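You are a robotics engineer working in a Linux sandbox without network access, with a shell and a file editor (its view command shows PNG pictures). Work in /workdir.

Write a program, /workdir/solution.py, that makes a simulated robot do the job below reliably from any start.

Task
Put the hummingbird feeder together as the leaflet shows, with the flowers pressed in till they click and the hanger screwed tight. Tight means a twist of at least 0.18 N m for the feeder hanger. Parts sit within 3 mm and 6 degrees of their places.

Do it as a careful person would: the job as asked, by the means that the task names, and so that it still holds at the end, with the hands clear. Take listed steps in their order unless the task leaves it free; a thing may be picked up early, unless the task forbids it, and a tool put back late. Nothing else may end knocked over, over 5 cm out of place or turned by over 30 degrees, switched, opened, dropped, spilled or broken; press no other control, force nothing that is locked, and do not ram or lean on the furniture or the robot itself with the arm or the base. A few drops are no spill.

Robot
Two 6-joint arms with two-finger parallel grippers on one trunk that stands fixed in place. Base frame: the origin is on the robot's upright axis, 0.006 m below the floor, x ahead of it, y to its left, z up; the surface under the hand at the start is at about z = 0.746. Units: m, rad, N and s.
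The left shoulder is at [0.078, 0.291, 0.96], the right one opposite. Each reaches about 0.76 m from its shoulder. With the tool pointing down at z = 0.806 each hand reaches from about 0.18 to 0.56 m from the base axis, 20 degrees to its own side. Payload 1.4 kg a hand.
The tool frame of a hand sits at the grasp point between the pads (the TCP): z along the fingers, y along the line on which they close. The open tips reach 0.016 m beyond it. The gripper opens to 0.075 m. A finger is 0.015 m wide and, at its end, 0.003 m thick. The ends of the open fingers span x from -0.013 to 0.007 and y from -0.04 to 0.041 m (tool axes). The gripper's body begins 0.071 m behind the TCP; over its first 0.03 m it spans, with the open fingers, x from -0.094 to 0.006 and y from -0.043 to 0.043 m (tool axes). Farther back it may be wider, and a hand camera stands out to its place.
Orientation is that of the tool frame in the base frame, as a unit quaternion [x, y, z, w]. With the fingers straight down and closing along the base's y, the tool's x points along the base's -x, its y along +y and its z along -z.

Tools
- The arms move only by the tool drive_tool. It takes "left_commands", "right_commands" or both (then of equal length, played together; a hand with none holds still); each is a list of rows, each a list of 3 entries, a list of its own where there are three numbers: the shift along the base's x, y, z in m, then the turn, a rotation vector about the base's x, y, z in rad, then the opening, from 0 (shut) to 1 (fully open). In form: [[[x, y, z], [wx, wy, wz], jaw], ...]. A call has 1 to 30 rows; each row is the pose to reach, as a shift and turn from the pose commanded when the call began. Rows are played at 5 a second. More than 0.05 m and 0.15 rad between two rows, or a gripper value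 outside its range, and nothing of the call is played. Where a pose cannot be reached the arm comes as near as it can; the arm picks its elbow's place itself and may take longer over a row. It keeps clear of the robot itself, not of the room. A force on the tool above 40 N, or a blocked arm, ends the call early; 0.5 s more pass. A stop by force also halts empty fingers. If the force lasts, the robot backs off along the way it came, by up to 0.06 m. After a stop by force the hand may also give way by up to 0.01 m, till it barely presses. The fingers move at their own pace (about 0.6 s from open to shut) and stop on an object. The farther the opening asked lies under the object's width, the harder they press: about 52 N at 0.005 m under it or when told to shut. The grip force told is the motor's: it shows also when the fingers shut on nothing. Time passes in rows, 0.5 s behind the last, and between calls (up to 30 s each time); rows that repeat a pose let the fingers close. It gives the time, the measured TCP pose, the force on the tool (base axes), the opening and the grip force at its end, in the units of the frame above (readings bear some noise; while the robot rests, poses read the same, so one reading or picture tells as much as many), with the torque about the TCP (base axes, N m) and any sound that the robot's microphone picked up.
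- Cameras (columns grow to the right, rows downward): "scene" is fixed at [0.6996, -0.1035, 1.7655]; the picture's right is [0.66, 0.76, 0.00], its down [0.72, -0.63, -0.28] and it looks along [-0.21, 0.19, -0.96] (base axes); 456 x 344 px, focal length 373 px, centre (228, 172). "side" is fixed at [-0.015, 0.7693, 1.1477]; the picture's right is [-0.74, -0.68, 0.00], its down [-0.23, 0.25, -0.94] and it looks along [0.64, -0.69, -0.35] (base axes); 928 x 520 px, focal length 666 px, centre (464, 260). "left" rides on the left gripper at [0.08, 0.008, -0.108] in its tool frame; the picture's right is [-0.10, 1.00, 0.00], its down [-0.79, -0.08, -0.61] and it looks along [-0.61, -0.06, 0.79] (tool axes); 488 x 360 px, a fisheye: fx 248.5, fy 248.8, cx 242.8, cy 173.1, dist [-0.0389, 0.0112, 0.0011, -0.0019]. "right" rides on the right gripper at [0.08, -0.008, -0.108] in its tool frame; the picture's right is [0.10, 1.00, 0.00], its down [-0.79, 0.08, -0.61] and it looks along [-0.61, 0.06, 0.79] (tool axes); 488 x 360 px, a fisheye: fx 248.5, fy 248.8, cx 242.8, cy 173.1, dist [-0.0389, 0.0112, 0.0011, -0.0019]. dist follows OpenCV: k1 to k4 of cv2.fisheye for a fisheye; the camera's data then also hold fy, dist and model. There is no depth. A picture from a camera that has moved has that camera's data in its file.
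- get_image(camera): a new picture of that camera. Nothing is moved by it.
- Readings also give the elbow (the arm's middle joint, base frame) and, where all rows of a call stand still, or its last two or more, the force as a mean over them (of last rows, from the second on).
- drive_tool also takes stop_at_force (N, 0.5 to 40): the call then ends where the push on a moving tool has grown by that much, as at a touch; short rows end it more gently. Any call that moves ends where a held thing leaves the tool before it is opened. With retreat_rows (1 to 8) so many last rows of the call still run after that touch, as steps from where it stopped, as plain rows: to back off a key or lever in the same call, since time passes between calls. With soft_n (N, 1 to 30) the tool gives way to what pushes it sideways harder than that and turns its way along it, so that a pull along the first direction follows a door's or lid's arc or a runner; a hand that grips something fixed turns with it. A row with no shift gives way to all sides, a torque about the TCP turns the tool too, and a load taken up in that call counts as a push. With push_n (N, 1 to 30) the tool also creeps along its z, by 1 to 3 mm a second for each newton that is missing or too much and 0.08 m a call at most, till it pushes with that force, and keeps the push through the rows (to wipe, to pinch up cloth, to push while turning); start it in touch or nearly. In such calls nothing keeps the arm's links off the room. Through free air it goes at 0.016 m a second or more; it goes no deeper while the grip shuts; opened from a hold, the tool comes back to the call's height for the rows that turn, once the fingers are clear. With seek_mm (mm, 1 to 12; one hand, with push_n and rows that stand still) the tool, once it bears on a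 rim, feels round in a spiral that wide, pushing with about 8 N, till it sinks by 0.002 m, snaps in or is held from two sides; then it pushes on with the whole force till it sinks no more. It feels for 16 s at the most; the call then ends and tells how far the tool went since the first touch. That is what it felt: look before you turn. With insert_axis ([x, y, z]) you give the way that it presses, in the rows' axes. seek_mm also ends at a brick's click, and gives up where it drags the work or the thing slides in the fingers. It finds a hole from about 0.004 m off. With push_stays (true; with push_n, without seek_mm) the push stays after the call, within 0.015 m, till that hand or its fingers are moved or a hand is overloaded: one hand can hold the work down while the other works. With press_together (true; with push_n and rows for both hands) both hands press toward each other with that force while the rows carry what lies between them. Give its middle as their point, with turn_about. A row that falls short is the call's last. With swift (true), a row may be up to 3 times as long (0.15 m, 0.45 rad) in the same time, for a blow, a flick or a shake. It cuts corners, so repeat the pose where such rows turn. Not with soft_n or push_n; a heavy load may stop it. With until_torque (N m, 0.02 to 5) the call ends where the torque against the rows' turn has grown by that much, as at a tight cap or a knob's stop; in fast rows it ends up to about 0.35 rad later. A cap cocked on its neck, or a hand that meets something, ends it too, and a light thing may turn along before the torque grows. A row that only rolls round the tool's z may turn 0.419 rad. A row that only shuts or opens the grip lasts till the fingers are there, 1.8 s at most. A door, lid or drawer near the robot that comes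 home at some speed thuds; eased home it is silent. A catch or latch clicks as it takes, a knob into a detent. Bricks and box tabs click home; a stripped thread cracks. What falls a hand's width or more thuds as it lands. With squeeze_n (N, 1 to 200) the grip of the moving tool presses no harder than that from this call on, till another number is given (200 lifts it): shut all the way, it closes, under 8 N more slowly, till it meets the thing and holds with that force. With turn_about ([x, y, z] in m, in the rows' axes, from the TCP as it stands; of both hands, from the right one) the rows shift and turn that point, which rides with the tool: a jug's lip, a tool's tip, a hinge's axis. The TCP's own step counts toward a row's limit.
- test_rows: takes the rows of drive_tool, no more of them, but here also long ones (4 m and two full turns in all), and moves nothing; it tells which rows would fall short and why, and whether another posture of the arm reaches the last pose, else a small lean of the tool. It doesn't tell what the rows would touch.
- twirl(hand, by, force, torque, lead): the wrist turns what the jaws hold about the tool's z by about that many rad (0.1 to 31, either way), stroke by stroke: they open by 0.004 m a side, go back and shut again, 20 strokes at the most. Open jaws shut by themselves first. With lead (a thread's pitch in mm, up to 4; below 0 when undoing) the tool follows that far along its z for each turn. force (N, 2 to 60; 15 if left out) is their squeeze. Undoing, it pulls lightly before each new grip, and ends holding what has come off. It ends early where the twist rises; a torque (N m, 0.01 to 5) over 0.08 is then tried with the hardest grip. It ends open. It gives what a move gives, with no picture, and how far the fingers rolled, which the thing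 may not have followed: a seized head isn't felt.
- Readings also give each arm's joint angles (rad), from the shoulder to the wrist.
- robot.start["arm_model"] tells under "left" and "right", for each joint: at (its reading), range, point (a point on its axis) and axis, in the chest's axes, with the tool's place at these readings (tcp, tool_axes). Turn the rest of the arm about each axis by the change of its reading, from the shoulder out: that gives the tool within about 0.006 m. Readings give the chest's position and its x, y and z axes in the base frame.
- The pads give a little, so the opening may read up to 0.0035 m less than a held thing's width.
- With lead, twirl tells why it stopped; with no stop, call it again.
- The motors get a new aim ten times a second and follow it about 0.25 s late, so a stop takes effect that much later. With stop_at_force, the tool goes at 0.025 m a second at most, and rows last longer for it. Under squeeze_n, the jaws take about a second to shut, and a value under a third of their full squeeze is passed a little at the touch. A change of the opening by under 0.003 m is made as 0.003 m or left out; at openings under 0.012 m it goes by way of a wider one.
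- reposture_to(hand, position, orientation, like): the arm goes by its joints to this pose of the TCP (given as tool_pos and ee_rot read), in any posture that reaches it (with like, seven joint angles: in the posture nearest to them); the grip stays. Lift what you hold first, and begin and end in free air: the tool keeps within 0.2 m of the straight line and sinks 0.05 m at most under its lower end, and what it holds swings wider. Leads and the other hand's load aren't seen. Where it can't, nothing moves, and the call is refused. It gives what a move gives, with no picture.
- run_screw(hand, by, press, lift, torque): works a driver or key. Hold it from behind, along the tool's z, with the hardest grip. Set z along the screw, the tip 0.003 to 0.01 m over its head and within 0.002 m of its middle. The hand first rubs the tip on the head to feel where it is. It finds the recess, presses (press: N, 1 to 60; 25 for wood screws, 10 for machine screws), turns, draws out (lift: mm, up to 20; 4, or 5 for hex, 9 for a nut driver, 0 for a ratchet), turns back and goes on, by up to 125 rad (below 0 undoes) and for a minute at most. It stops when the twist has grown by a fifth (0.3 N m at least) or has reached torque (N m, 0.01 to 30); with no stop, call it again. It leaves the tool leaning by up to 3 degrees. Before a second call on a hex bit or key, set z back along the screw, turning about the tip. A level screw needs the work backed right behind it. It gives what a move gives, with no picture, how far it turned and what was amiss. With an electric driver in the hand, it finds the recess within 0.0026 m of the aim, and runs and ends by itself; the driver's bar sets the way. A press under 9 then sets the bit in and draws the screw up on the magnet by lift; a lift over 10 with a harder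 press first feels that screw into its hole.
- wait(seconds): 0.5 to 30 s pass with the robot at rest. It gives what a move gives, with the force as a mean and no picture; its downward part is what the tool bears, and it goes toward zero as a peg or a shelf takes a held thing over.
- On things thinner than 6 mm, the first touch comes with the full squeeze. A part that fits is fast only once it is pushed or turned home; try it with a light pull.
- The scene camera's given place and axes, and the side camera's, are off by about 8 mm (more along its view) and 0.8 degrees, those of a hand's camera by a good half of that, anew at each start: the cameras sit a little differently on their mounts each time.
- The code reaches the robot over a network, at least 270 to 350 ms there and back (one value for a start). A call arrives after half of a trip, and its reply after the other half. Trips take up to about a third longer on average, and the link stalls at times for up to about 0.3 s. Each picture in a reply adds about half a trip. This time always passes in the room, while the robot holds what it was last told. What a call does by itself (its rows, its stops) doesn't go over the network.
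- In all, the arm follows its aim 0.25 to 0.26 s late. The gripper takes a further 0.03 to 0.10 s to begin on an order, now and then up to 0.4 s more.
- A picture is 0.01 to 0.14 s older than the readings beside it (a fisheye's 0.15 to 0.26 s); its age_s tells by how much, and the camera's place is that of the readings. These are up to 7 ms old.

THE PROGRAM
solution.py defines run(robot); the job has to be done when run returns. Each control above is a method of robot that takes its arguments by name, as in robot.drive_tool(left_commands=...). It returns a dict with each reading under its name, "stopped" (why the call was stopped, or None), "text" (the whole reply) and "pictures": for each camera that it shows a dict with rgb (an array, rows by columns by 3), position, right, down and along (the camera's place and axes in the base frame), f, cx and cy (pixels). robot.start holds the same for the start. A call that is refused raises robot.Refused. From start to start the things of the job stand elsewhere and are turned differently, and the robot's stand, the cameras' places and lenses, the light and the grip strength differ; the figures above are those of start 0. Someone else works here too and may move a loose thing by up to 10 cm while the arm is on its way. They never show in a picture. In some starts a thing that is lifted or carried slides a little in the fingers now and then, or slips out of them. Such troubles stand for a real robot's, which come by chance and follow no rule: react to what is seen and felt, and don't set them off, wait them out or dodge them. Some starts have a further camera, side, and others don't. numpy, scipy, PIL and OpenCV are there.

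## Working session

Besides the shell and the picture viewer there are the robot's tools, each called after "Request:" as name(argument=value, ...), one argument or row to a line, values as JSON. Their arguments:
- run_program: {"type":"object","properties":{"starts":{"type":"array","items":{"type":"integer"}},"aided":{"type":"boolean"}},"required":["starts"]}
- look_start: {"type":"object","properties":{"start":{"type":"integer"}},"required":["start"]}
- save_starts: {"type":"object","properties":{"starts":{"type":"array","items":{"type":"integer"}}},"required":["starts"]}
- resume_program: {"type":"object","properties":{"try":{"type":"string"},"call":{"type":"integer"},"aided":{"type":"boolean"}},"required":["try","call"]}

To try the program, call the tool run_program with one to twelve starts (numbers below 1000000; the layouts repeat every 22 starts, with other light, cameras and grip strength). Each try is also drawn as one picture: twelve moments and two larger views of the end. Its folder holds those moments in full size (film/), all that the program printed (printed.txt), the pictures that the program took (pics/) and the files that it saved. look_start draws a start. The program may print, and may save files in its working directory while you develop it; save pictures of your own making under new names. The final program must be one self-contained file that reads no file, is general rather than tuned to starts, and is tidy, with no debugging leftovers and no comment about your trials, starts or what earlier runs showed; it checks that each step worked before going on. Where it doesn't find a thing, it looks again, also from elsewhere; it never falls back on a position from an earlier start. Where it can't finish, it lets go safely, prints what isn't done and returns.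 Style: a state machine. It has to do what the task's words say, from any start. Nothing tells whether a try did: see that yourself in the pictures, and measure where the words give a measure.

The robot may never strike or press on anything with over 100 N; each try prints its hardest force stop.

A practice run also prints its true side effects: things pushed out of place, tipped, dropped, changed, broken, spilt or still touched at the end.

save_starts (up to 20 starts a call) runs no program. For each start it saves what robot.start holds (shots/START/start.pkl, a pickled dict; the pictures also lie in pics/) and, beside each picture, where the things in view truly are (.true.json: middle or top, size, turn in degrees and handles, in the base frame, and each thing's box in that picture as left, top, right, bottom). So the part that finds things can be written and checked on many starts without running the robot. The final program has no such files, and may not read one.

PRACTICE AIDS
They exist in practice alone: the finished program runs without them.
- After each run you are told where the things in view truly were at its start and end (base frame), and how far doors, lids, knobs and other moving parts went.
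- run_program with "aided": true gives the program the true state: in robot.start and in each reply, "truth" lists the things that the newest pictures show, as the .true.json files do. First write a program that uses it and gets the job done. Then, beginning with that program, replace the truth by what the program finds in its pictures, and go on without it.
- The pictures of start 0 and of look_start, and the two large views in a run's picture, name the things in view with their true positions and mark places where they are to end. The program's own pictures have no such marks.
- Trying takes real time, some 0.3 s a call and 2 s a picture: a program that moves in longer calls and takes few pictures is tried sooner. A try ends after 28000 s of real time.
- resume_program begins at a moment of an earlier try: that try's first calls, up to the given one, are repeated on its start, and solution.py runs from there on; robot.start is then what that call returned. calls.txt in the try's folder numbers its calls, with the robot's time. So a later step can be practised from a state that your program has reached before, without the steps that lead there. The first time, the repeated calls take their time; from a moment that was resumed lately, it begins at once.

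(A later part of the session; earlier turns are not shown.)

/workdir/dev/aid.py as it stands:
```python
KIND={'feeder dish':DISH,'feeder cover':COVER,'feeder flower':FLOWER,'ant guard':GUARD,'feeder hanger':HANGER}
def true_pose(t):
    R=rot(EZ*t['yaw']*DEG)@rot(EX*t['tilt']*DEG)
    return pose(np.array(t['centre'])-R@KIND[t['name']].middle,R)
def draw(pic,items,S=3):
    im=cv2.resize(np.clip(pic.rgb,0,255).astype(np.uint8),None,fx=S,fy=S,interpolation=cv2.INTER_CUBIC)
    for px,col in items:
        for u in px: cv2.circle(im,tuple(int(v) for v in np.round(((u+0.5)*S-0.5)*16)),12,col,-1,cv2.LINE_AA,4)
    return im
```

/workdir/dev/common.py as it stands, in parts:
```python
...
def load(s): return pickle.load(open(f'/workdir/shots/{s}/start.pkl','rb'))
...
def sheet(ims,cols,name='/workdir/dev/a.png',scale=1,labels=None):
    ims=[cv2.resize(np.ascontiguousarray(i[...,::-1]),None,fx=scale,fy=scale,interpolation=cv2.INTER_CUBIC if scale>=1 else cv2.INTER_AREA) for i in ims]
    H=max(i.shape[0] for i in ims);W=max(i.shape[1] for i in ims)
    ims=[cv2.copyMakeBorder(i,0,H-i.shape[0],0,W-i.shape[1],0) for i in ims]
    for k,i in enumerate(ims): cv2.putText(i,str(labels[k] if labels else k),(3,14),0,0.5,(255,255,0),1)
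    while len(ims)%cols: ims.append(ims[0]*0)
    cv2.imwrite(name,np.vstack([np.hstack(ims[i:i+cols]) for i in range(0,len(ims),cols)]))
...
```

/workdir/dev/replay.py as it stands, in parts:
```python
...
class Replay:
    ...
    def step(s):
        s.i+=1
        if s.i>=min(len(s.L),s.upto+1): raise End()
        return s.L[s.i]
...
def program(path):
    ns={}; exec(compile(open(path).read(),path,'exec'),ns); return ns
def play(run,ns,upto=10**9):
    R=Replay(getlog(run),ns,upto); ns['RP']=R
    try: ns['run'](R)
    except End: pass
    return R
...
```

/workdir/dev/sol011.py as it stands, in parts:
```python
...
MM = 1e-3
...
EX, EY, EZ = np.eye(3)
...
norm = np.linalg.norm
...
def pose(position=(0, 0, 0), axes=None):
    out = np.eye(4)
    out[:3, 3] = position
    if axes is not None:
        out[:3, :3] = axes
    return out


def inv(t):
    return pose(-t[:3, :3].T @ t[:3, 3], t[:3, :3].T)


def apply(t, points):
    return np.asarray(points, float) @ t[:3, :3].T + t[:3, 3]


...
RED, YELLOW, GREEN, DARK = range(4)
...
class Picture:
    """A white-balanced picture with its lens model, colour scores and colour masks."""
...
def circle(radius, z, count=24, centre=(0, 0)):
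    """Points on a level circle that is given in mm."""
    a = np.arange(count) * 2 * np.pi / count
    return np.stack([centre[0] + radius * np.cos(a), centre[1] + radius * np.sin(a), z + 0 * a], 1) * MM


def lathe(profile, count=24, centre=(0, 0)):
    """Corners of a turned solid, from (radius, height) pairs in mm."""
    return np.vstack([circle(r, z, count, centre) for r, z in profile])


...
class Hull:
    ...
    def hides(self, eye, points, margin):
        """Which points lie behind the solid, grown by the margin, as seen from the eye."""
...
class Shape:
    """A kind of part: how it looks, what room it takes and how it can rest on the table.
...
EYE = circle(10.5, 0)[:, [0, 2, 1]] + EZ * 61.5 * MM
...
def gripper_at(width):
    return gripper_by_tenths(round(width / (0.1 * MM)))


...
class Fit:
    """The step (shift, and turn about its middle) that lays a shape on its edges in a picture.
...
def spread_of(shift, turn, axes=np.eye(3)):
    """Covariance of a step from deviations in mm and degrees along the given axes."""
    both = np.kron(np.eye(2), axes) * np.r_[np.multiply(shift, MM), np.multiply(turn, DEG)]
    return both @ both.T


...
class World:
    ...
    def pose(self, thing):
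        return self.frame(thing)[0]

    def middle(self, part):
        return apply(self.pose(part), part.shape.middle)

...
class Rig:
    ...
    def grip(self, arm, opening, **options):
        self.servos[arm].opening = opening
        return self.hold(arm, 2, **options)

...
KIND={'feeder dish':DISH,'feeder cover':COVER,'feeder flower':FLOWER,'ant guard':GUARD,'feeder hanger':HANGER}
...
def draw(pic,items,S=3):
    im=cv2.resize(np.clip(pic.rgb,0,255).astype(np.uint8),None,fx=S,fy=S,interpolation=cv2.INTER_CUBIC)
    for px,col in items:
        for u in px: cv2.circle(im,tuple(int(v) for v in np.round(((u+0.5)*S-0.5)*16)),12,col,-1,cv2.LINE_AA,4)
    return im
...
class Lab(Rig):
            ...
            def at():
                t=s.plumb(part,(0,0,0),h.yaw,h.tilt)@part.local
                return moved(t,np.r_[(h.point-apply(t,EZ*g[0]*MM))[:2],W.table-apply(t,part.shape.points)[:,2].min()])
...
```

```bash
cd /workdir/dev && cat common.py lib.py fake.py replay.py show.py t1.py; ls ../runs; cat ../runs/011_start6/o.txt
```

```text
import pickle, json, glob, numpy as np, cv2, os
def load(s): return pickle.load(open(f'/workdir/shots/{s}/start.pkl','rb'))
def truth(s):
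    out={}
    for f in glob.glob(f'/workdir/shots/{s}/pics/*.true.json'):
        for t in json.load(open(f))['things']:
            out[(t['name'],tuple(t['centre']))]=t
    return sorted(out.values(),key=lambda t:t['name'])
def sheet(ims,cols,name='/workdir/dev/a.png',scale=1,labels=None):
    ims=[cv2.resize(np.ascontiguousarray(i[...,::-1]),None,fx=scale,fy=scale,interpolation=cv2.INTER_CUBIC if scale>=1 else cv2.INTER_AREA) for i in ims]
    H=max(i.shape[0] for i in ims);W=max(i.shape[1] for i in ims)
    ims=[cv2.copyMakeBorder(i,0,H-i.shape[0],0,W-i.shape[1],0) for i in ims]
    for k,i in enumerate(ims): cv2.putText(i,str(labels[k] if labels else k),(3,14),0,0.5,(255,255,0),1)
    while len(ims)%cols: ims.append(ims[0]*0)
    cv2.imwrite(name,np.vstack([np.hstack(ims[i:i+cols]) for i in range(0,len(ims),cols)]))
def rundir(n): return sorted(glob.glob(f'/workdir/runs/{n:03d}_*') if isinstance(n,int) else glob.glob(f'/workdir/runs/{n}*'))[0]
def getlog(n): return pickle.load(open(rundir(n)+'/log.pkl','rb'))
np.set_printoptions(precision=4,suppress=True,linewidth=170)
import os
os.environ['OMP_NUM_THREADS']='1';os.environ['OPENBLAS_NUM_THREADS']='1'
from common import *
for f in sorted(glob.glob('/workdir/src/*.py')): exec(compile(open(f).read(),f,'exec'))
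exec(open('/workdir/dev/aid.py').read())
"""Dry run of solution.py against an ideal arm with stale pictures (catches programming errors)."""
from common import *
import sys
from scipy.spatial.transform import Rotation
ns={}; exec(compile(open('/workdir/solution.py').read(),'/workdir/solution.py','exec'),ns)
class Fake:
    replay=True
    class Refused(Exception): pass
    def __init__(s,n):
        s.start=load(n); s.start['truth']=truth(n); s.st={k:v for k,v in s.start.items() if k not in('pictures','arm_model')}; s.st['stopped']=None
        s.K={h:ns['Kinematics'](s.start,h) for h in('left','right')}; s.T0={h:s.T(h) for h in s.K}
    def T(s,h): return ns['pose'](s.st[h+'_tool_pos'],Rotation.from_quat(s.st[h+'_ee_rot']).as_matrix())
    def drive_tool(s,**k):
        for h in s.K:
            rows=k.get(h+'_commands')
            if not rows: continue
            assert len(rows)<=30; T0=s.T(h); P=T0
            for a,b,j in rows:
                T=ns['moved'](T0,np.r_[a,b]); d=ns['step_to'](P,T); P=T
                assert np.linalg.norm(d[:3])<=.05 and np.linalg.norm(d[3:])<=.15,d
            q,room=s.K[h].solve(T)
            if room<-.02: print('UNREACHABLE',room)
            s.st.update({h+'_tool_pos':T[:3,3],h+'_ee_rot':Rotation.from_matrix(T[:3,:3]).as_quat(),h+'_grip_width':j*.075 or .023,h+'_joint angles':np.insert(q,2,0)})
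        return dict(s.st)
    def wait(s,**k): return dict(s.st)
    twirl=wait
    def get_image(s,camera):
        p=dict(s.start['pictures'][camera])
        if camera in s.K:
            D=s.T(camera)@ns['inv'](s.T0[camera]); p['position']=ns['apply'](D,p['position']); p['rgb']=p['rgb']*0+100
            for k in('right','down','along'): p[k]=D[:3,:3]@p[k]
        return dict(pictures={camera:p},truth=s.start['truth'])
if len(sys.argv)>2: ns['World'].see=lambda s,p:{q:type('F',(),dict(good=True,share=0)) for q in s.parts}
ns['run'](Fake(int(sys.argv[1])))
"""replay.py RUN [solution]: runs a program against a recorded log (tolerant of differing drive counts)."""
import os
os.environ['OMP_NUM_THREADS']='1';os.environ['OPENBLAS_NUM_THREADS']='1'
from common import *
import sys
class End(BaseException): pass
class Replay:
    replay=True
    class Refused(Exception): pass
    def __init__(s,L,ns,upto=10**9):
        s.L=L; s.i=0; s.start=L[0][2]; s.last=dict(s.start,stopped=None); s.ns=ns; s.upto=upto; s.W=None
        init=ns['World'].__init__
        def hook(w,st): init(w,st); s.W=s.W or w
        ns['World'].__init__=hook
    def step(s):
        s.i+=1
        if s.i>=min(len(s.L),s.upto+1): raise End()
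        return s.L[s.i]
    def get_image(s,camera):
        while True:
            n,k,r=s.step()
            if n=='get_image':
                if k['camera']==camera: return r
            elif not isinstance(r,str): s.W.read(r); s.last=r
    def drive_tool(s,**k):
        if s.i+1>=len(s.L) or s.L[s.i+1][0]!='get_image':
            r=s.step()[2]
            if isinstance(r,str): raise s.Refused(r)
            s.last=r
        return s.last
    wait=drive_tool
def program(path):
    ns={}; exec(compile(open(path).read(),path,'exec'),ns); return ns
def play(run,ns,upto=10**9):
    R=Replay(getlog(run),ns,upto); ns['RP']=R
    try: ns['run'](R)
    except End: pass
    return R
if __name__=='__main__':
    play(sys.argv[1],program(sys.argv[3] if len(sys.argv)>3 else '/workdir/solution.py'),int(sys.argv[2]) if len(sys.argv)>2 else 10**9)
from common import *
import sys
L=getlog(sys.argv[1]); cols=int(sys.argv[2]); scale=float(sys.argv[3]); ims=[];lab=[]
for a in sys.argv[4:]:
    if '-' in a: ns=[(n,) for n in range(int(a.split('-')[0]),min(int(a.split('-')[1])+1,len(L)))]
    else: ns=[tuple(map(int,a.split(',')))]
    for n in ns:
        if L[n[0]][0]!='get_image': continue
        c=L[n[0]][1]['camera']; im=L[n[0]][2]['pictures'][c]['rgb']
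        if len(n)>1: _,x,y,r=n; im=im[max(y-r,0):y+r,max(x-r,0):x+r]
        elif c=='side': im=cv2.resize(im,(488,273),interpolation=cv2.INTER_AREA)
        ims.append(im); lab.append(f'{n[0]} {c}')
sheet(ims,cols,scale=scale,labels=lab)
from lib import *
import sys
for s in range(22):
    st=load(s); W=World(st); T=[t for t in truth(s) if t['name'] in KIND]
    if s+22<40:
        T2=[t for t in truth(s+22) if t['name'] in KIND]
        if s<3: print([t['centre'] for t in T[:4]],[t['centre'] for t in T2[:4]])
    d=[t for t in T if t['name']=='feeder dish'][0]; W.table=d['centre'][2]-DISH.middle[2]
    for t in T: W.add(KIND[t['name']],true_pose(t),4)
    o=[]
    for p in W.parts:
        r=min(a.kinematics.distance(W.middle(p)) for a in W.arms.values())
        if r>.64 or r<.25:
            Q=Planner(W,p); at=W.pose(p); hd=np.arctan2(at[1,2],at[0,2]); H=Q.holds(at,YAWS if abs(at[2,2])>.98 else [hd,hd+np.pi]); h=min(H,key=lambda h:h.cost,default=None)
            o.append(f'{p.shape.name} r={r:.3f} t={tilt_of(at)/DEG:.0f} '+(f'{h.arm.name[0]} p={h.pitch/DEG:.0f} c={h.cost:.1f}' if h else 'NONE'))
    print(s,len(T),o)
003_start0
004_start1
004_start11
004_start16
004_start21
005_start1
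006_start1
006_start16
006_start8
007_start1
007_start16
007_start8
008_start0
008_start1
008_start2
008_start3
009_start1
009_start14
009_start21
009_start6
010_start1
010_start16
010_start21
011_start16
011_start2
011_start20
011_start6
3   see d:0.96/3/1.0 c:0.97/1/1.0 a:0.93/0/1.0
5 fingers 0.8570648478400713 [-3.1 -1.   4.   4.2 -2.8 -1.4  0.   0.   0.   0.   0.   0.   0.   0.   0.   0.   0.   0.   0.   0.   0.   0.   0.   0. ]
7 fingers 0.8624674800723462 [-3.3 -1.   3.9  4.5 -2.1 -1.2  0.   0.   0.   0.   0.   0.   0.   0.   0.   0.   0.   0.   0.   0.   0.   0.   0.   0. ]
9   see d:0.90/4/1.0 c:0.96/3/1.0 h:0.62/1/1.0
11   see d:0.82/3/0.7 c:0.96/4/0.8 a:0.74/0/1.0 f:0.78/2/1.0 f:0.75/1/1.0
13   see d:0.84/7/0.8 c:0.98/2/0.3 a:0.57/3/0.8 h:0.64/12/1.0 f:0.84/1/0.3 f:0.77/1/1.0
16 fingers 0.8084385146832747 [ 0.8  0.2 -8.1 -1.   1.9  2.   0.   0.   0.   0.   0.   0.   0.   0.   0.   0.   0.   0.   0.   0.   0.   0.   0.   0. ]
18 fingers 0.8466356574169616 [ 0.5  0.4 -7.9 -0.5  2.7  3.3  0.   0.   0.   0.   0.   0.   0.   0.   0.   0.   0.   0.   0.   0.   0.   0.   0.   0. ]
20   see d:0.72/1/0.8 a:0.76/1/1.0 h:0.64/5/0.8
22   see d:0.87/1/0.5 a:0.66/2/0.8 h:0.66/2/1.0 f:0.67/3/1.0 f:0.49/2/1.0 f:0.77/2/1.0
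24   see d:0.84/3/0.4 a:0.88/0/0.2 h:0.76/1/1.0 f:0.71/0/1.0
25 view 15 80 0.10999999999999997
25 skip view 0.011823629429571159
25 view 30 55 0.08999999999999998
29   see f:0.75/3/1.0 a:0.68/7/1.0 f:0.67/1/0.8 f:0.72/0/1.0
29 closeup flower
29 view 40 30 0.09999999999999998
33   see d:0.31/5/0.2 f:0.68/9/1.0 a:0.73/7/0.5 c:0.90/3/0.7 f:0.58/6/1.0 f:0.60/3/1.0 f:0.43/2/1.0
33 closeup flower
33 view 48 15 0.11499999999999998
37   see f:0.67/1/1.0 a:0.64/6/1.0 f:0.53/10/0.9
37 closeup flower
38 view 15 80 0.09999999999999998
38 skip view 0.011833215569841071
38 view 30 55 0.08999999999999998
42   see f:0.64/4/0.9 f:0.75/3/0.2 a:0.97/2/0.2 f:0.73/2/0.4 f:0.68/2/1.0 f:0.65/1/1.0
42 closeup flower
42 view 40 30 0.08999999999999998
46   see f:0.63/1/1.0 a:0.90/2/1.0 f:0.78/4/0.9 f:0.62/1/0.3
46 closeup flower
46 view 48 15 0.18499999999999994
50   see d:0.48/9/0.2 f:0.62/3/1.0 h:0.58/1/0.7 a:0.79/1/1.0 f:0.82/2/1.0 f:0.59/1/1.0 f:0.27/0/0.4
50 closeup flower
51 view 15 80 0.10999999999999997
51 skip view 0.011730019053116547
51 view 30 55 0.08999999999999998
51 skip view 0.008080469668460877
51 view 40 30 0.09999999999999998
55   see d:0.49/3/0.4 c:0.97/1/0.3 f:0.64/2/1.0
55 closeup flower
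55 view 48 15 0.12499999999999997
59   see d:0.45/6/0.4 f:0.58/4/0.6 c:0.89/3/0.5 f:0.64/4/1.0 a:0.70/7/0.5 f:0.73/1/1.0
59 closeup flower
60 view 15 80 0.09999999999999999
64   see h:0.57/6/0.4 f:0.78/0/1.0 f:0.49/2/0.7 f:0.68/1/1.0 f:0.61/2/1.0
64 closeup hanger
64 view 30 50 0.09
68   see h:0.55/3/1.0 f:0.80/1/0.6 a:0.84/1/1.0 f:0.53/0/1.0
68 closeup hanger
68 view 42 20 0.17999999999999994
72   see h:0.64/4/1.0 f:0.81/0/1.0 a:0.86/0/1.0 f:0.53/0/1.0
72 closeup hanger
73 view 30 50 0.09999999999999999
77   see d:0.51/2/0.5 h:0.69/3/0.8 c:0.89/2/0.9 a:0.68/2/0.6 f:0.70/1/1.0 f:0.69/2/1.0 f:0.49/3/1.0
77 closeup hanger
77 view 45 15 0.23999999999999994
77 skip view -0.07136462971359792
77 view 45 15 0.18999999999999995
81   see d:0.61/2/0.7 h:0.63/16/1.0 f:0.72/2/1.0 f:0.39/1/0.9
81 closeup hanger
81 view 25 70 0.09999999999999999
81 skip view 0.014107063968116562
81 view 35 45 0.09999999999999999
81 skip view 0.013497044986041873
81 view 46 20 0.11999999999999998
85   see a:0.61/2/1.0 f:0.78/1/1.0
85 closeup ant guard
86 view 0 75 0.13
86 skip view 0.01007679706911313
86 view 20 35 0.16999999999999998
90   see c:0.81/2/0.8
90 closeup cover
90 view 52 5 0.21000000000000008
94   see c:0.72/3/0.8
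94 closeup cover
94 view 0 75 0.14
98   see d:0.80/6/0.7 c:0.95/0/0.3 h:0.79/5/0.8 f:0.81/1/1.0
98 closeup dish
98 view 25 35 0.14
102   see d:0.69/4/0.7 c:0.86/1/0.5 h:0.80/1/0.6 f:0.74/0/1.0
102 closeup dish
102 view 60 0 0.14
106   see d:0.31/6/1.0 c:0.93/4/0.5 h:0.90/1/0.4 a:0.75/3/0.9 f:0.69/1/1.0
106 closeup dish
106 pick left 29.999999999999996 20.0 -0.023483000717527937 0.26804047890200766 0.08518481254577637
108   see c:0.89/4/0.9
110   see c:0.79/2/0.9
113   see c:0.72/1/0.9
113 before cover true [523. 504. 750.] tilt 0 yaw 24.0 est-true [-0.1  1.3 -0.5] tilt 0.0 [ 0.4 -0.4 -0.5] [-0.2  0.1 -0.2]
114 gripped 30.2 58.2 None
116   see c:0.70/0/0.9
116 lifted cover true [518. 502. 774.] tilt 1 yaw 24.0 est-true [ 0.9  1.9 -0.6] tilt 1.0 [-0.9  0.5 -0.4] 30.2
116 release True -14.999999999999998 20.0 -0.018278374047387372 [0.39 0.23 0.78]
118   see c:0.63/0/0.9 d:0.83/4/0.2 a:0.75/0/1.0 h:0.66/0/1.0 f:0.77/0/1.0
124   see d:0.88/5/0.2 c:0.65/0/0.9 a:0.77/1/1.0 h:0.71/0/1.0 f:0.81/0/1.0
124 cover true [387. 225. 832.] tilt 1 yaw -21.0 est-true [0.4 1.7 0.2] tilt 0.5 dish true [390. 226. 775.] tilt 0 yaw -15.0 est-true [-0.3  0.1 -0.8] tilt 0.0
125 76 [ 1.1 -0.   3.4] [-0.1 -0.4  0.1] [-0.8  0.2 -0.6] {}
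126 64 [ 0.6 -0.5  0.9] [-0.  -0.5 -0.1] [ 2.1 -0.4 -1.8] {}
127 22 [ 0.9 -0.9  1.6] [-0.  -0.4 -0. ] [0.3 0.1 0. ] {}
128 released {}
130   see d:0.79/1/0.6 c:0.86/2/0.8 a:0.73/1/0.6 h:0.73/2/1.0 f:0.68/0/0.5 f:0.74/1/1.0
130 cover true [391. 224. 773.] tilt 0 yaw -21.0 est-true [-0.5  1.2 -0.6] tilt 0.2 dish true [391. 225. 775.] tilt 0 yaw -15.0 est-true [-0.1  0.5 -0.7] tilt 0.0 [-0.4  0.3 23.1]
130 pick left -119.99999999999999 -29.999999999999996 -179.99742256352138 12.055268494047745 1.1274669170379639
132   see d:0.75/6/0.9 c:0.89/6/0.9 a:0.89/1/1.0 f:0.75/7/1.0 f:0.24/0/1.0 f:0.73/1/1.0
134   see d:0.69/4/0.7 c:0.87/1/0.8 a:0.93/1/1.0 f:0.81/2/1.0 f:0.00/0/0.3 f:0.80/2/1.0
140   see d:0.62/2/0.6 c:0.90/1/0.6 a:0.92/1/0.4 f:0.80/2/1.0 f:0.82/0/1.0
140 before flower true [502. 104. 746.] tilt 180 yaw 3.0 est-true [ 0.2 -0.1 -0.9] tilt 180.0 [-0.1  0.9  0.3] [-0.1  0.2  0.2]
141 gripped 22.5 21.3 None
143   see d:0.71/1/0.9 c:0.79/1/0.9 f:0.74/2/1.0 a:0.90/0/1.0 f:0.00/0/0.3 f:0.79/1/1.0
143 lifted flower true [501. 105. 776.] tilt 180 yaw 2.0 est-true [ 0.4  0.4 -1.2] tilt 179.5 [-0.6  1.5 -0.4] 22.3
143 release False -29.999999999999996 50.0 -100.0 [ 0.39 -0.09  0.75]
145   see h:0.66/3/0.4 f:0.28/2/1.0 f:0.17/1/1.0 a:0.36/2/1.0 f:0.53/3/0.8 f:0.62/2/1.0 f:0.59/5/0.6
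145 flower true [391. -89. 776.] tilt 99 yaw 66.0 est-true [ 0.6  0.1 -0.9] tilt 99.6
147   see h:0.56/13/0.6 f:0.41/2/1.0 f:0.04/11/1.0 a:0.56/10/1.0 f:0.32/2/0.4 f:0.55/4/1.0
148 down [-0.3 -0.2  0.2] [-0.1  0.1  0.1] [0.2 0.2 0.6] {}
149 released {}
151   see f:0.31/6/1.0 f:0.17/9/1.0 a:0.65/11/1.0 f:0.44/2/0.9 f:0.63/2/1.0 f:0.66/2/0.5
151 put flower true [384. -81. 743.] tilt 72 yaw 44.0 est-true [ 4.4 -7.  -0.4] tilt 73.3
151 pick right -29.662788033125114 -35.0 -73.30130601546739 3.0031754163626236 0.07914924621582031
154   see d:0.75/3/0.5 c:0.98/1/0.4 f:0.11/8/1.0 h:0.69/1/1.0 f:0.00/0/1.0 f:0.76/4/1.0
156   see d:0.78/6/0.3 f:0.22/11/1.0 h:0.80/2/0.8 f:0.01/0/1.0 f:0.81/1/1.0
162   see d:0.83/1/0.2 f:0.18/10/1.0 h:0.78/1/0.7 f:0.01/1/1.0 f:0.77/2/1.0
162 before flower true [384. -81. 743.] tilt 72 yaw 44.0 est-true [ 4.4 -7.  -0.4] tilt 73.3 [-1.4  0.5 -3.4] [0.1 0.3 0.1]
163 gripped 29.8 0.1 None
165   see d:0.74/5/0.4 c:0.98/0/0.2 f:0.00/0/0.6 h:0.69/2/0.8 f:0.00/0/1.0 f:0.80/2/1.0
165 lifted flower true [384. -68. 743.] tilt 73 yaw -76.0 est-true [  3.9 -20.7  24.2] tilt 73.4 [ 0.   0.1 -0.3] 0.0
165 release True 59.99999999999999 40.0 -0.09510943786754371 [0.39 0.18 0.78]
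167   see d:0.68/3/0.8 c:0.75/3/0.8 f:0.03/1/0.6
173   see d:0.62/4/0.8 c:0.73/2/0.8 f:0.06/4/0.5
173 flower true [444. -21. 746.] tilt 180 yaw 167.0 est-true [-57.2 200.2  33.5] tilt 0.3 cover true [391. 224. 773.] tilt 0 yaw -21.0 est-true [-0.   0.5 -1.1] tilt 0.0
175 touch [ -2.6  -5.8 -12.4] [-1.2  0.9 -0. ] [-1.4  0.  -0.8] flower true [444. -21. 746.] tilt 180 yaw 167.0 est-true [-58.2 194.4  20.2] tilt 1.5
178 push 6 [ -2.5  -6.8 -15.7] [-1.3  1.  -0.1] [-0.41 -0.18  6.78] []
180 push 9 [ -2.8  -7.3 -16.9] [-1.6  1.1 -0.2] [0.09 0.41 8.57] []
182 push 13 [ -5.7  -7.6 -19. ] [-2.1  1.7  0.2] [-0.83  0.02 13.1 ] []
184 push 18 [ -7.1  -9.6 -22. ] [-2.4  2.   0.3] [-0.04  0.67 17.55] []
186 eased [ -0.5  -2.4 -12. ] [-0.4  0.3  0.1] flower true [444. -21. 746.] tilt 180 yaw 167.0 est-true [-55.9 198.   20.9] tilt 0.5 cover true [391. 225. 773.] tilt 0 yaw -21.0 est-true [-0.  -0.5 -1.1] tilt 0.0
187 released {}
189   see d:0.73/0/0.8 c:0.74/14/0.9 f:0.02/2/0.7
189 flower true [444. -21. 746.] tilt 180 yaw 167.0 est-true [-55.1 200.6  22.5] tilt 0.0 [  0.    0.  -10.5] []
189 pick left -29.999999999999996 20.0 0.0010599346643702357 0.22027024517712668 0.09565591812133789
192   see h:0.79/1/0.5 f:0.01/0/1.0 a:0.67/0/1.0 f:0.65/0/0.6
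192 moved
194   see f:0.79/0/1.0 a:0.61/0/0.8 f:0.44/5/0.4 f:0.67/1/0.3
196   see h:0.83/1/0.2 f:0.73/2/1.0 a:0.52/0/0.7 f:0.31/5/0.3
202   see h:0.81/0/0.2 f:0.76/5/1.0 a:0.61/1/0.7 f:0.36/4/0.2
202 before flower true [444. -21. 746.] tilt 180 yaw 167.0 est-true [ 0.   0.  -0.8] tilt 180.0 [ -1.2   1.8 -20.3] [-0.   0.7 -0. ]
203 gripped 30.4 0.1 None
205   see f:0.61/12/0.8 f:0.64/15/1.0 f:0.61/0/1.0
205 lifted flower true [441. -16. 764.] tilt 178 yaw 169.0 est-true [ 0.5 -0.6 -0.7] tilt 179.1 [ 0.3 -1.1 -0.7] 7.6
205 release True -14.999999999999998 20.0 0.02275964085748377 [0.43 0.21 0.78]
205 Traceback (most recent call last):
  File "solution.py", line 1313, in run
    try: main(REC)
         ~~~~^^^^^
  File "solution.py", line 1466, in run
    s.travel(a,G(25)); s.look(a.name)
    ~~~~~~~~^^^^^^^^^
  File "solution.py", line 1266, in travel
    stopped = self.follow(arm, self.route(arm, tool))
                               ~~~~~~~~~~^^^^^^^^^^^
  File "solution.py", line 1248, in route
    raise Setback(f"the {arm.name} arm cannot reach there")
<run_path>.Setback: the left arm cannot reach there
```

```bash
cd /workdir/dev
python3 show.py 011_start6 3 1 29 33 37 42 46 50 55 59 64 68 72 77
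```

```text
(no output)
```

View /workdir/dev/a.png

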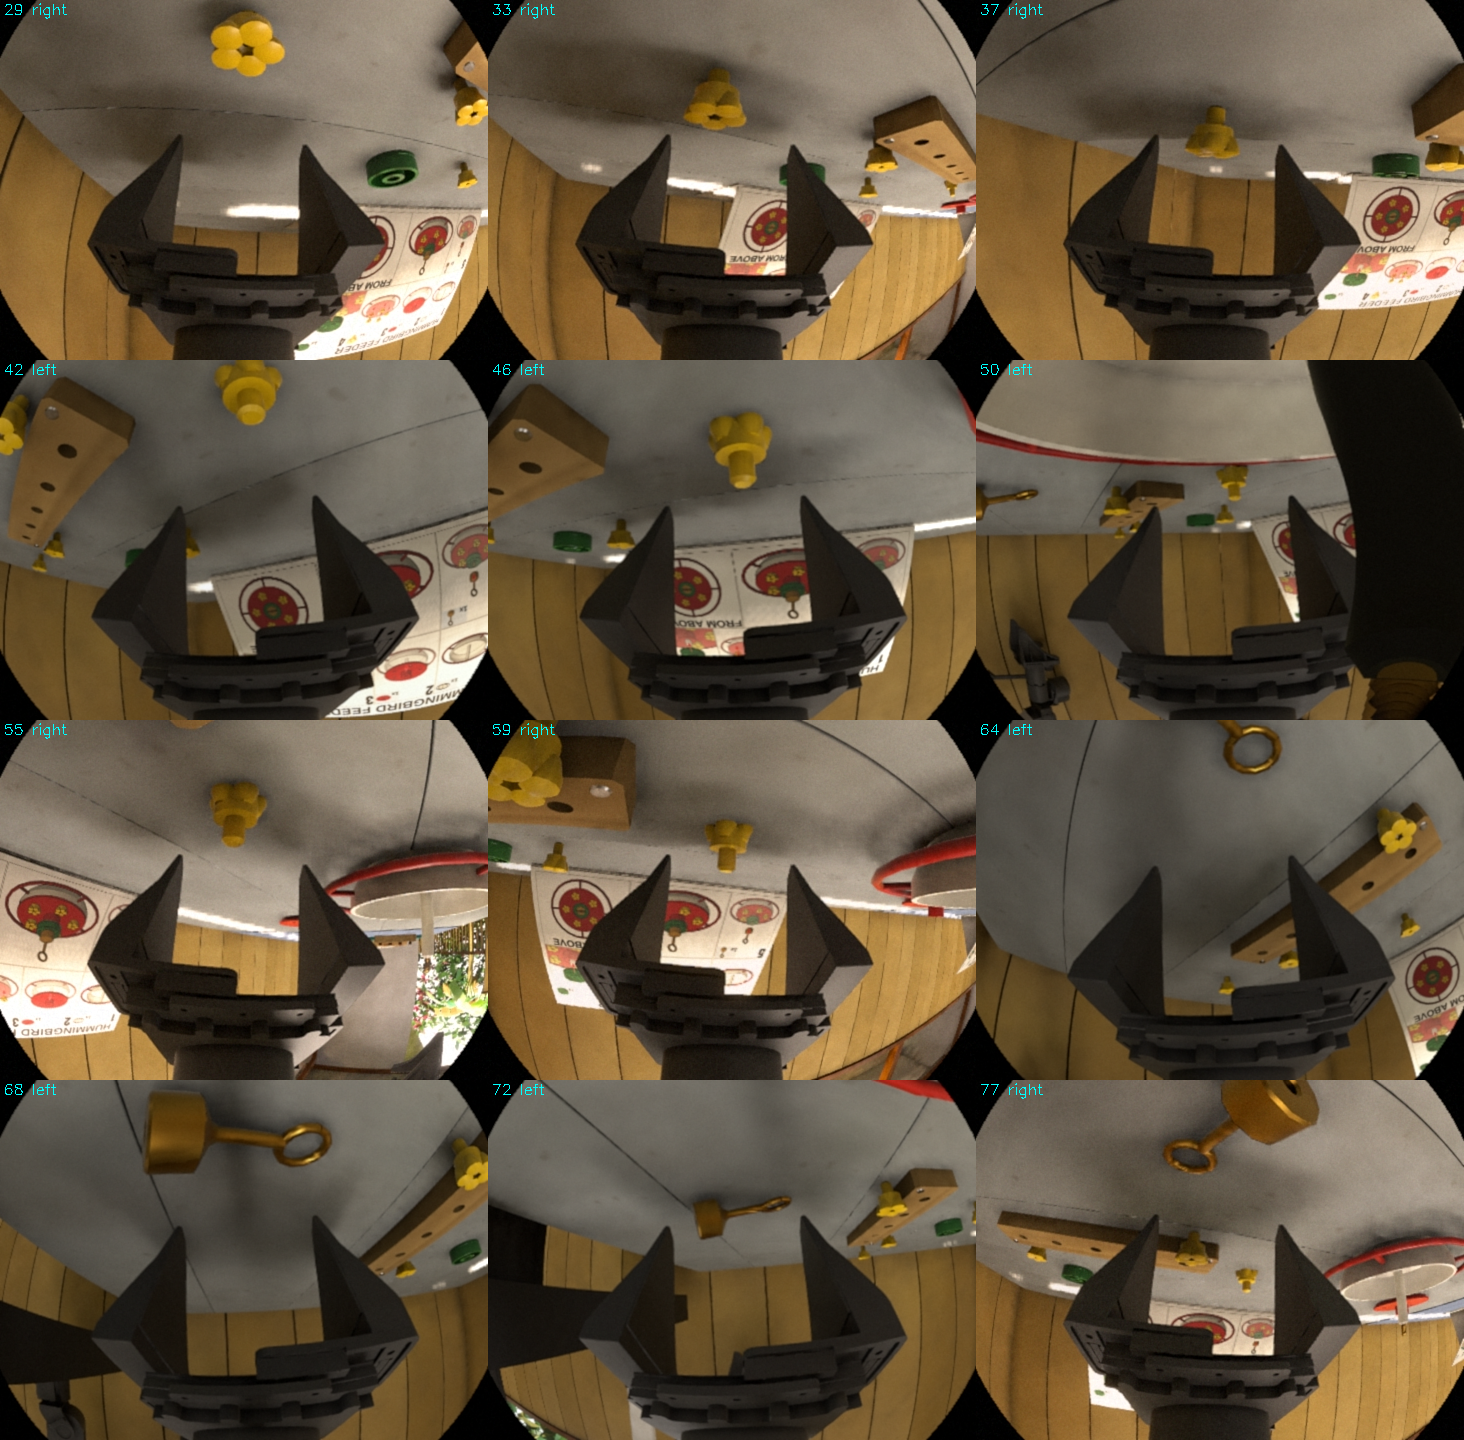

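```bash
cd /workdir/dev && cat > crops.py <<'E'
"""collect (picture, shape name, pose, spread, hidden info) samples from recorded runs for shape tuning"""
from replay import *
import copy
out=[]
def collect(run,sol,upto=10**9):
    ns=program(sol); ns['say']=lambda *a:None
    match=ns['World'].match
    def hook(w,pic,part,*a):
        f=match(w,pic,part,*a)
        if pic.name in('left','right') and f.share>.3:
            d=np.linalg.norm(w.middle(part)-pic.pose[:3,3])
            T=[t for t in ns['REC'].truth if ns['KIND'][t['name']] is part.shape]
            if T and d<(.2 if part.shape.radius<.03 else .3):
                t=min(T,key=lambda t:np.linalg.norm(t['centre']-w.middle(part)))
                if np.linalg.norm(t['centre']-w.middle(part))<.003 and abs(t['tilt']-ns['tilt_of'](w.pose(part))*57.3)<5:
                    a=w.arms[pic.name]
                    out.append(dict(run=run,i=ns['RP'].i,cam=pic.name,data=ns['RP'].L[ns['RP'].i][2]['pictures'][pic.name],campose=pic.pose.copy(),name=part.shape.name,pose=f.pose.copy(),truth=t,held=part.holder is a,tool=a.tool,width=a.width,support=f.support,dist=d,
                      others=[(p.shape.name,w.pose(p)) for p in w.parts if p is not part]))
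        return f
    ns['World'].match=hook
    play(run,ns,upto)
for r,s,u in(('011_start6','sol011.py',150),('011_start16','sol011.py',10**9),('009_start21','sol009.py',10**9),('009_start1','sol009.py',160),('009_start14','sol009.py',160)):
    collect(r,s,u); print(r,len(out),flush=True)
pickle.dump(out,open('crops.pkl','wb'))
E
time python3 crops.py; ls -la crops.pkl
```

```text
011_start6 58
011_start16 167
009_start21 271
009_start1 341
009_start14 421
-rw-r--r-- 1 agent agent 96342549 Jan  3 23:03 crops.pkl
real	1m10.043s
user	1m8.614s
sys	0m0.816s
```

```bash
cd /workdir/dev && python3 show.py 011_start6 3 5 29,247,48,48 33,228,100,48 37,236,132,48 42,250,48,48 46,252,88,48 55,238,95,48 59,240,125,48 68,185,52,48 68,290,60,48
```

```text
(no output)
```

View /workdir/dev/a.png

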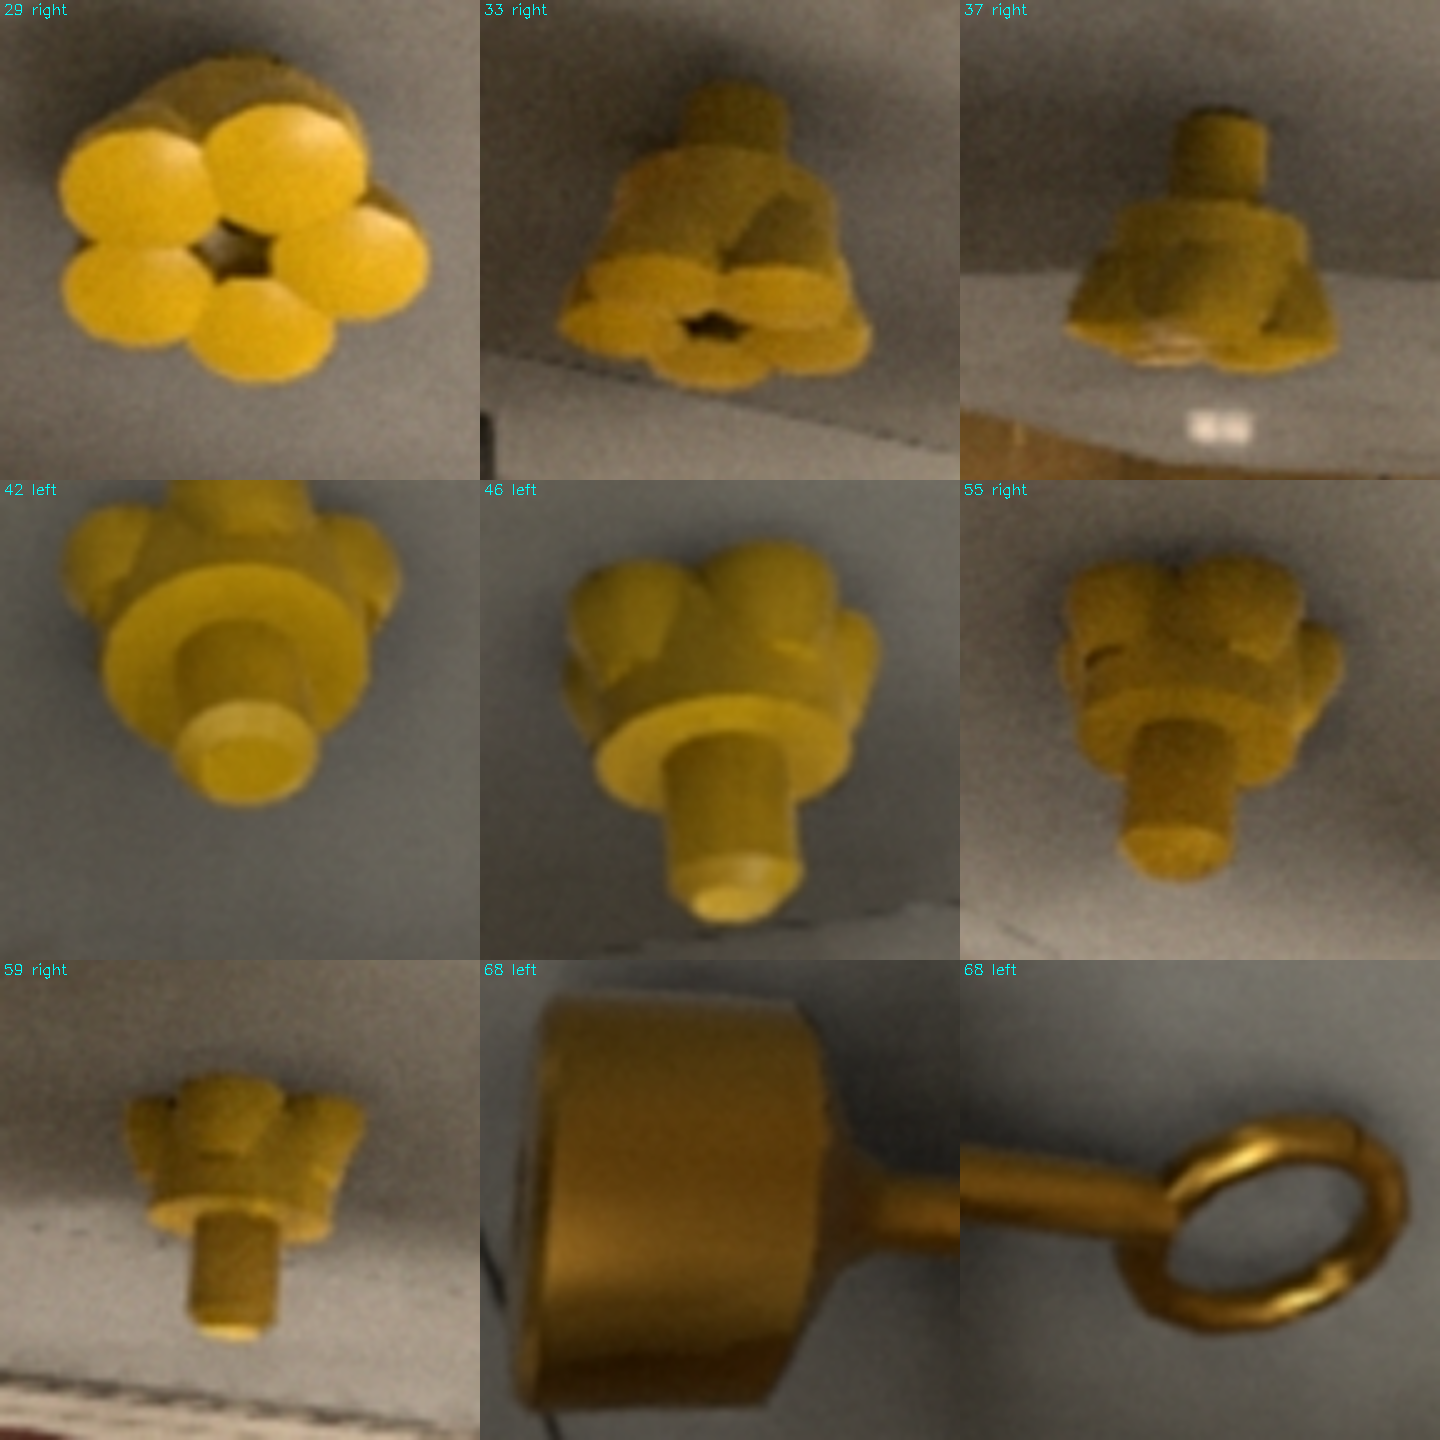

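```bash
cd /workdir/dev && cat > tune.py <<'E'
from lib import *
import sys,time
C=pickle.load(open('crops.pkl','rb'))
SH={s.name:s for s in KIND.values()}
def prep(name,dmax,n):
    c=[x for x in C if x['name']==name and x['dist']<dmax]
    a=[x for x in c if x['run']=='011_start6']; b=[x for x in c if x['run']!='011_start6']
    c=a[:n//2]+[b[i] for i in np.linspace(0,len(b)-1,min(len(b),n-len(a[:n//2]))).astype(int)]
    for x in c:
        p=x['pic']=Picture(x['cam'],x['data']); p.pose=x['campose']
        solids=[(inv(at),SH[n].screens,.5*MM) for n,at in x['others'] if norm(at[:3,3]-x['pose'][:3,3])<.12]+[(inv(x['tool']),gripper_at(x['width']+(6*MM if x['held'] else 0)).hulls[:-2],MM)]
        def hidden(pts,solids=solids,eye=p.pose[:3,3]):
            out=np.zeros(len(pts),bool)
            for into,hulls,m in solids:
                a,b=apply(into,eye),apply(into,pts)
                for h in hulls: out|=h.hides(a,b,m)
            return out
        x['hidden']=hidden
    return c
def fits(c,shape): return [Fit(x['pic'],shape,x['pose'],spread_of([.7]*3,[1,1,5] if not x['held'] else [2,2,5],x['pose'][:3,:3]),x['hidden']) for x in c]
def tune(c,make,p,steps=(.6,.3,.15),fixed=()):
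    score=lambda p:np.mean([f.support for f in fits(c,make(**p))])
    best=score(p); print('start',best,flush=True)
    for st in steps:
        for k in p:
            if k in fixed: continue
            for s in(st,-st):
                ok=False
                while True:
                    q=dict(p); q[k]=round(p[k]+s,2); v=score(q)
                    if v>best+.0005: best,p,ok=v,q,True
                    else: break
                if ok: break
        print(st,round(best,3),p,flush=True)
    return p
def view(c,shape,r=55,S=3,cols=5):
    ims=[];lab=[]
    for x,f in zip(c,fits(c,shape)):
        if not len(f.trace): continue
        good=np.abs(getattr(f,'miss',np.zeros(len(f.trace))))<.8
        im=draw(x['pic'],[(f.trace.px[good],(0,255,255)),(f.trace.px[~good],(255,0,255))],S); u=((f.trace.px.max(0)+f.trace.px.min(0))/2*S).astype(int)
        ims.append(im[max(u[1]-r*S,0):u[1]+r*S,max(u[0]-r*S,0):u[0]+r*S]); lab.append(f"{x['run'][2:3]}{x['run'][9:]}/{x['i']} {f.support:.2f} s{f.swell:.1f} {(f.step[:3]*1e3).round(1)}")
    sheet(ims,cols,labels=lab)
def flower(sr=3.7,cz=10.5,cr=8.3,bz=14.,bc=5.5,br=3.5,pc=7.2,pr=5.1,pz=21.5,hr=2.2):
    return Shape("flower", YELLOW, 5, [0, 180, 73],
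    bulk=[lathe([(sr, 0), (sr, cz)], 12), lathe([(cr, cz), (cr, 21)], 12)],
    lit=[(YELLOW, lathe([(pr,pz),(.8*pr,pz+.55*(23-pz)),(.4*pr,pz+.9*(23-pz))], 16, c / MM)) for c in circle(pc, 0, 5)],
    shaded=[(YELLOW, lathe([(sr-1, 0), (sr, 1.3), (sr, cz)], 16)), (YELLOW, lathe([(cr, cz), (cr, 21)]))]+[(YELLOW,np.vstack([circle(pr,pz,16,c/MM*pc),circle(br,bz,8,c/MM*bc)])) for c in circle(1,0,5)],
    holes=[(YELLOW, circle(hr, 22, 10), 1)], brim=lathe([(12, 21), (12, 23)]))
def hanger(br=13.8,bh=16.3,ch=.7,cr=7.,cz=21.,sr=2.5,er=10.5,ez=61.5,ew=2.):
    E=circle(er, 0)[:, [0, 2, 1]] + EZ * ez * MM
    return Shape("hanger", YELLOW, 2, [0, 102],
    bulk=[lathe([(14, 0), (14, 17)]), lathe([(2.5, 17), (2.5, 34), (2.5, 50)], 8)],
    lit=[(YELLOW, lathe([(br-ch, 0), (br, ch), (br, bh), (br-ch, bh+ch)], 32)),(YELLOW,lathe([(cr,bh+ch),(sr,cz)],12)),
         (YELLOW, lathe([(sr, 17), (sr, ez-er)], 12))],
    wires=[(YELLOW, E, ew * MM)], holes=[(YELLOW, circle(3, 0, 12), -1)],
    brim=np.vstack([EYE * 1.19 - EZ * 11.7 * MM + EY * y * MM for y in (-2, 2)]))
if __name__=='__main__':
    import inspect
    make=globals()[sys.argv[1]]; p={k:v.default for k,v in inspect.signature(make).parameters.items()}
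    c=prep(make().name,float(sys.argv[2]),25); print(len(c),np.mean([f.support for f in fits(c,SH[make().name])]))
    p=tune(c,make,p); view(c,make(**p),int(sys.argv[3]),2 if int(sys.argv[3])>60 else 3); os.rename('a.png',sys.argv[1]+'.png')
E
(time python3 tune.py flower .15 48) > tf.txt 2>&1 & (time python3 tune.py hanger .17 75) > th.txt 2>&1; wait; cat tf.txt th.txt
```

```text
25 0.6736019010086487
start 0.6765627363538975
0.6 0.727 {'sr': 4.3, 'cz': 10.5, 'cr': 8.9, 'bz': 10.4, 'bc': 5.5, 'br': 3.5, 'pc': 7.2, 'pr': 5.1, 'pz': 21.5, 'hr': 2.2}
0.3 0.738 {'sr': 4.3, 'cz': 10.8, 'cr': 8.9, 'bz': 10.7, 'bc': 5.5, 'br': 3.5, 'pc': 7.5, 'pr': 5.1, 'pz': 21.8, 'hr': 2.2}
0.15 0.746 {'sr': 4.3, 'cz': 10.8, 'cr': 8.9, 'bz': 10.85, 'bc': 5.5, 'br': 3.5, 'pc': 7.5, 'pr': 5.25, 'pz': 21.8, 'hr': 2.2}

real	0m29.460s
user	0m28.861s
sys	0m0.317s
25 0.6396031972255293
start 0.6393768141723816
0.6 0.641 {'br': 13.8, 'bh': 15.7, 'ch': 0.7, 'cr': 7.0, 'cz': 21.0, 'sr': 2.5, 'er': 10.5, 'ez': 61.5, 'ew': 2.0}
0.3 0.683 {'br': 13.8, 'bh': 15.7, 'ch': 0.7, 'cr': 7.0, 'cz': 21.0, 'sr': 2.8, 'er': 10.8, 'ez': 60.9, 'ew': 2.0}
0.15 0.684 {'br': 13.8, 'bh': 15.7, 'ch': 0.7, 'cr': 7.0, 'cz': 21.0, 'sr': 2.8, 'er': 10.8, 'ez': 60.9, 'ew': 1.85}

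real	0m19.232s
user	0m18.584s
sys	0m0.259s
```

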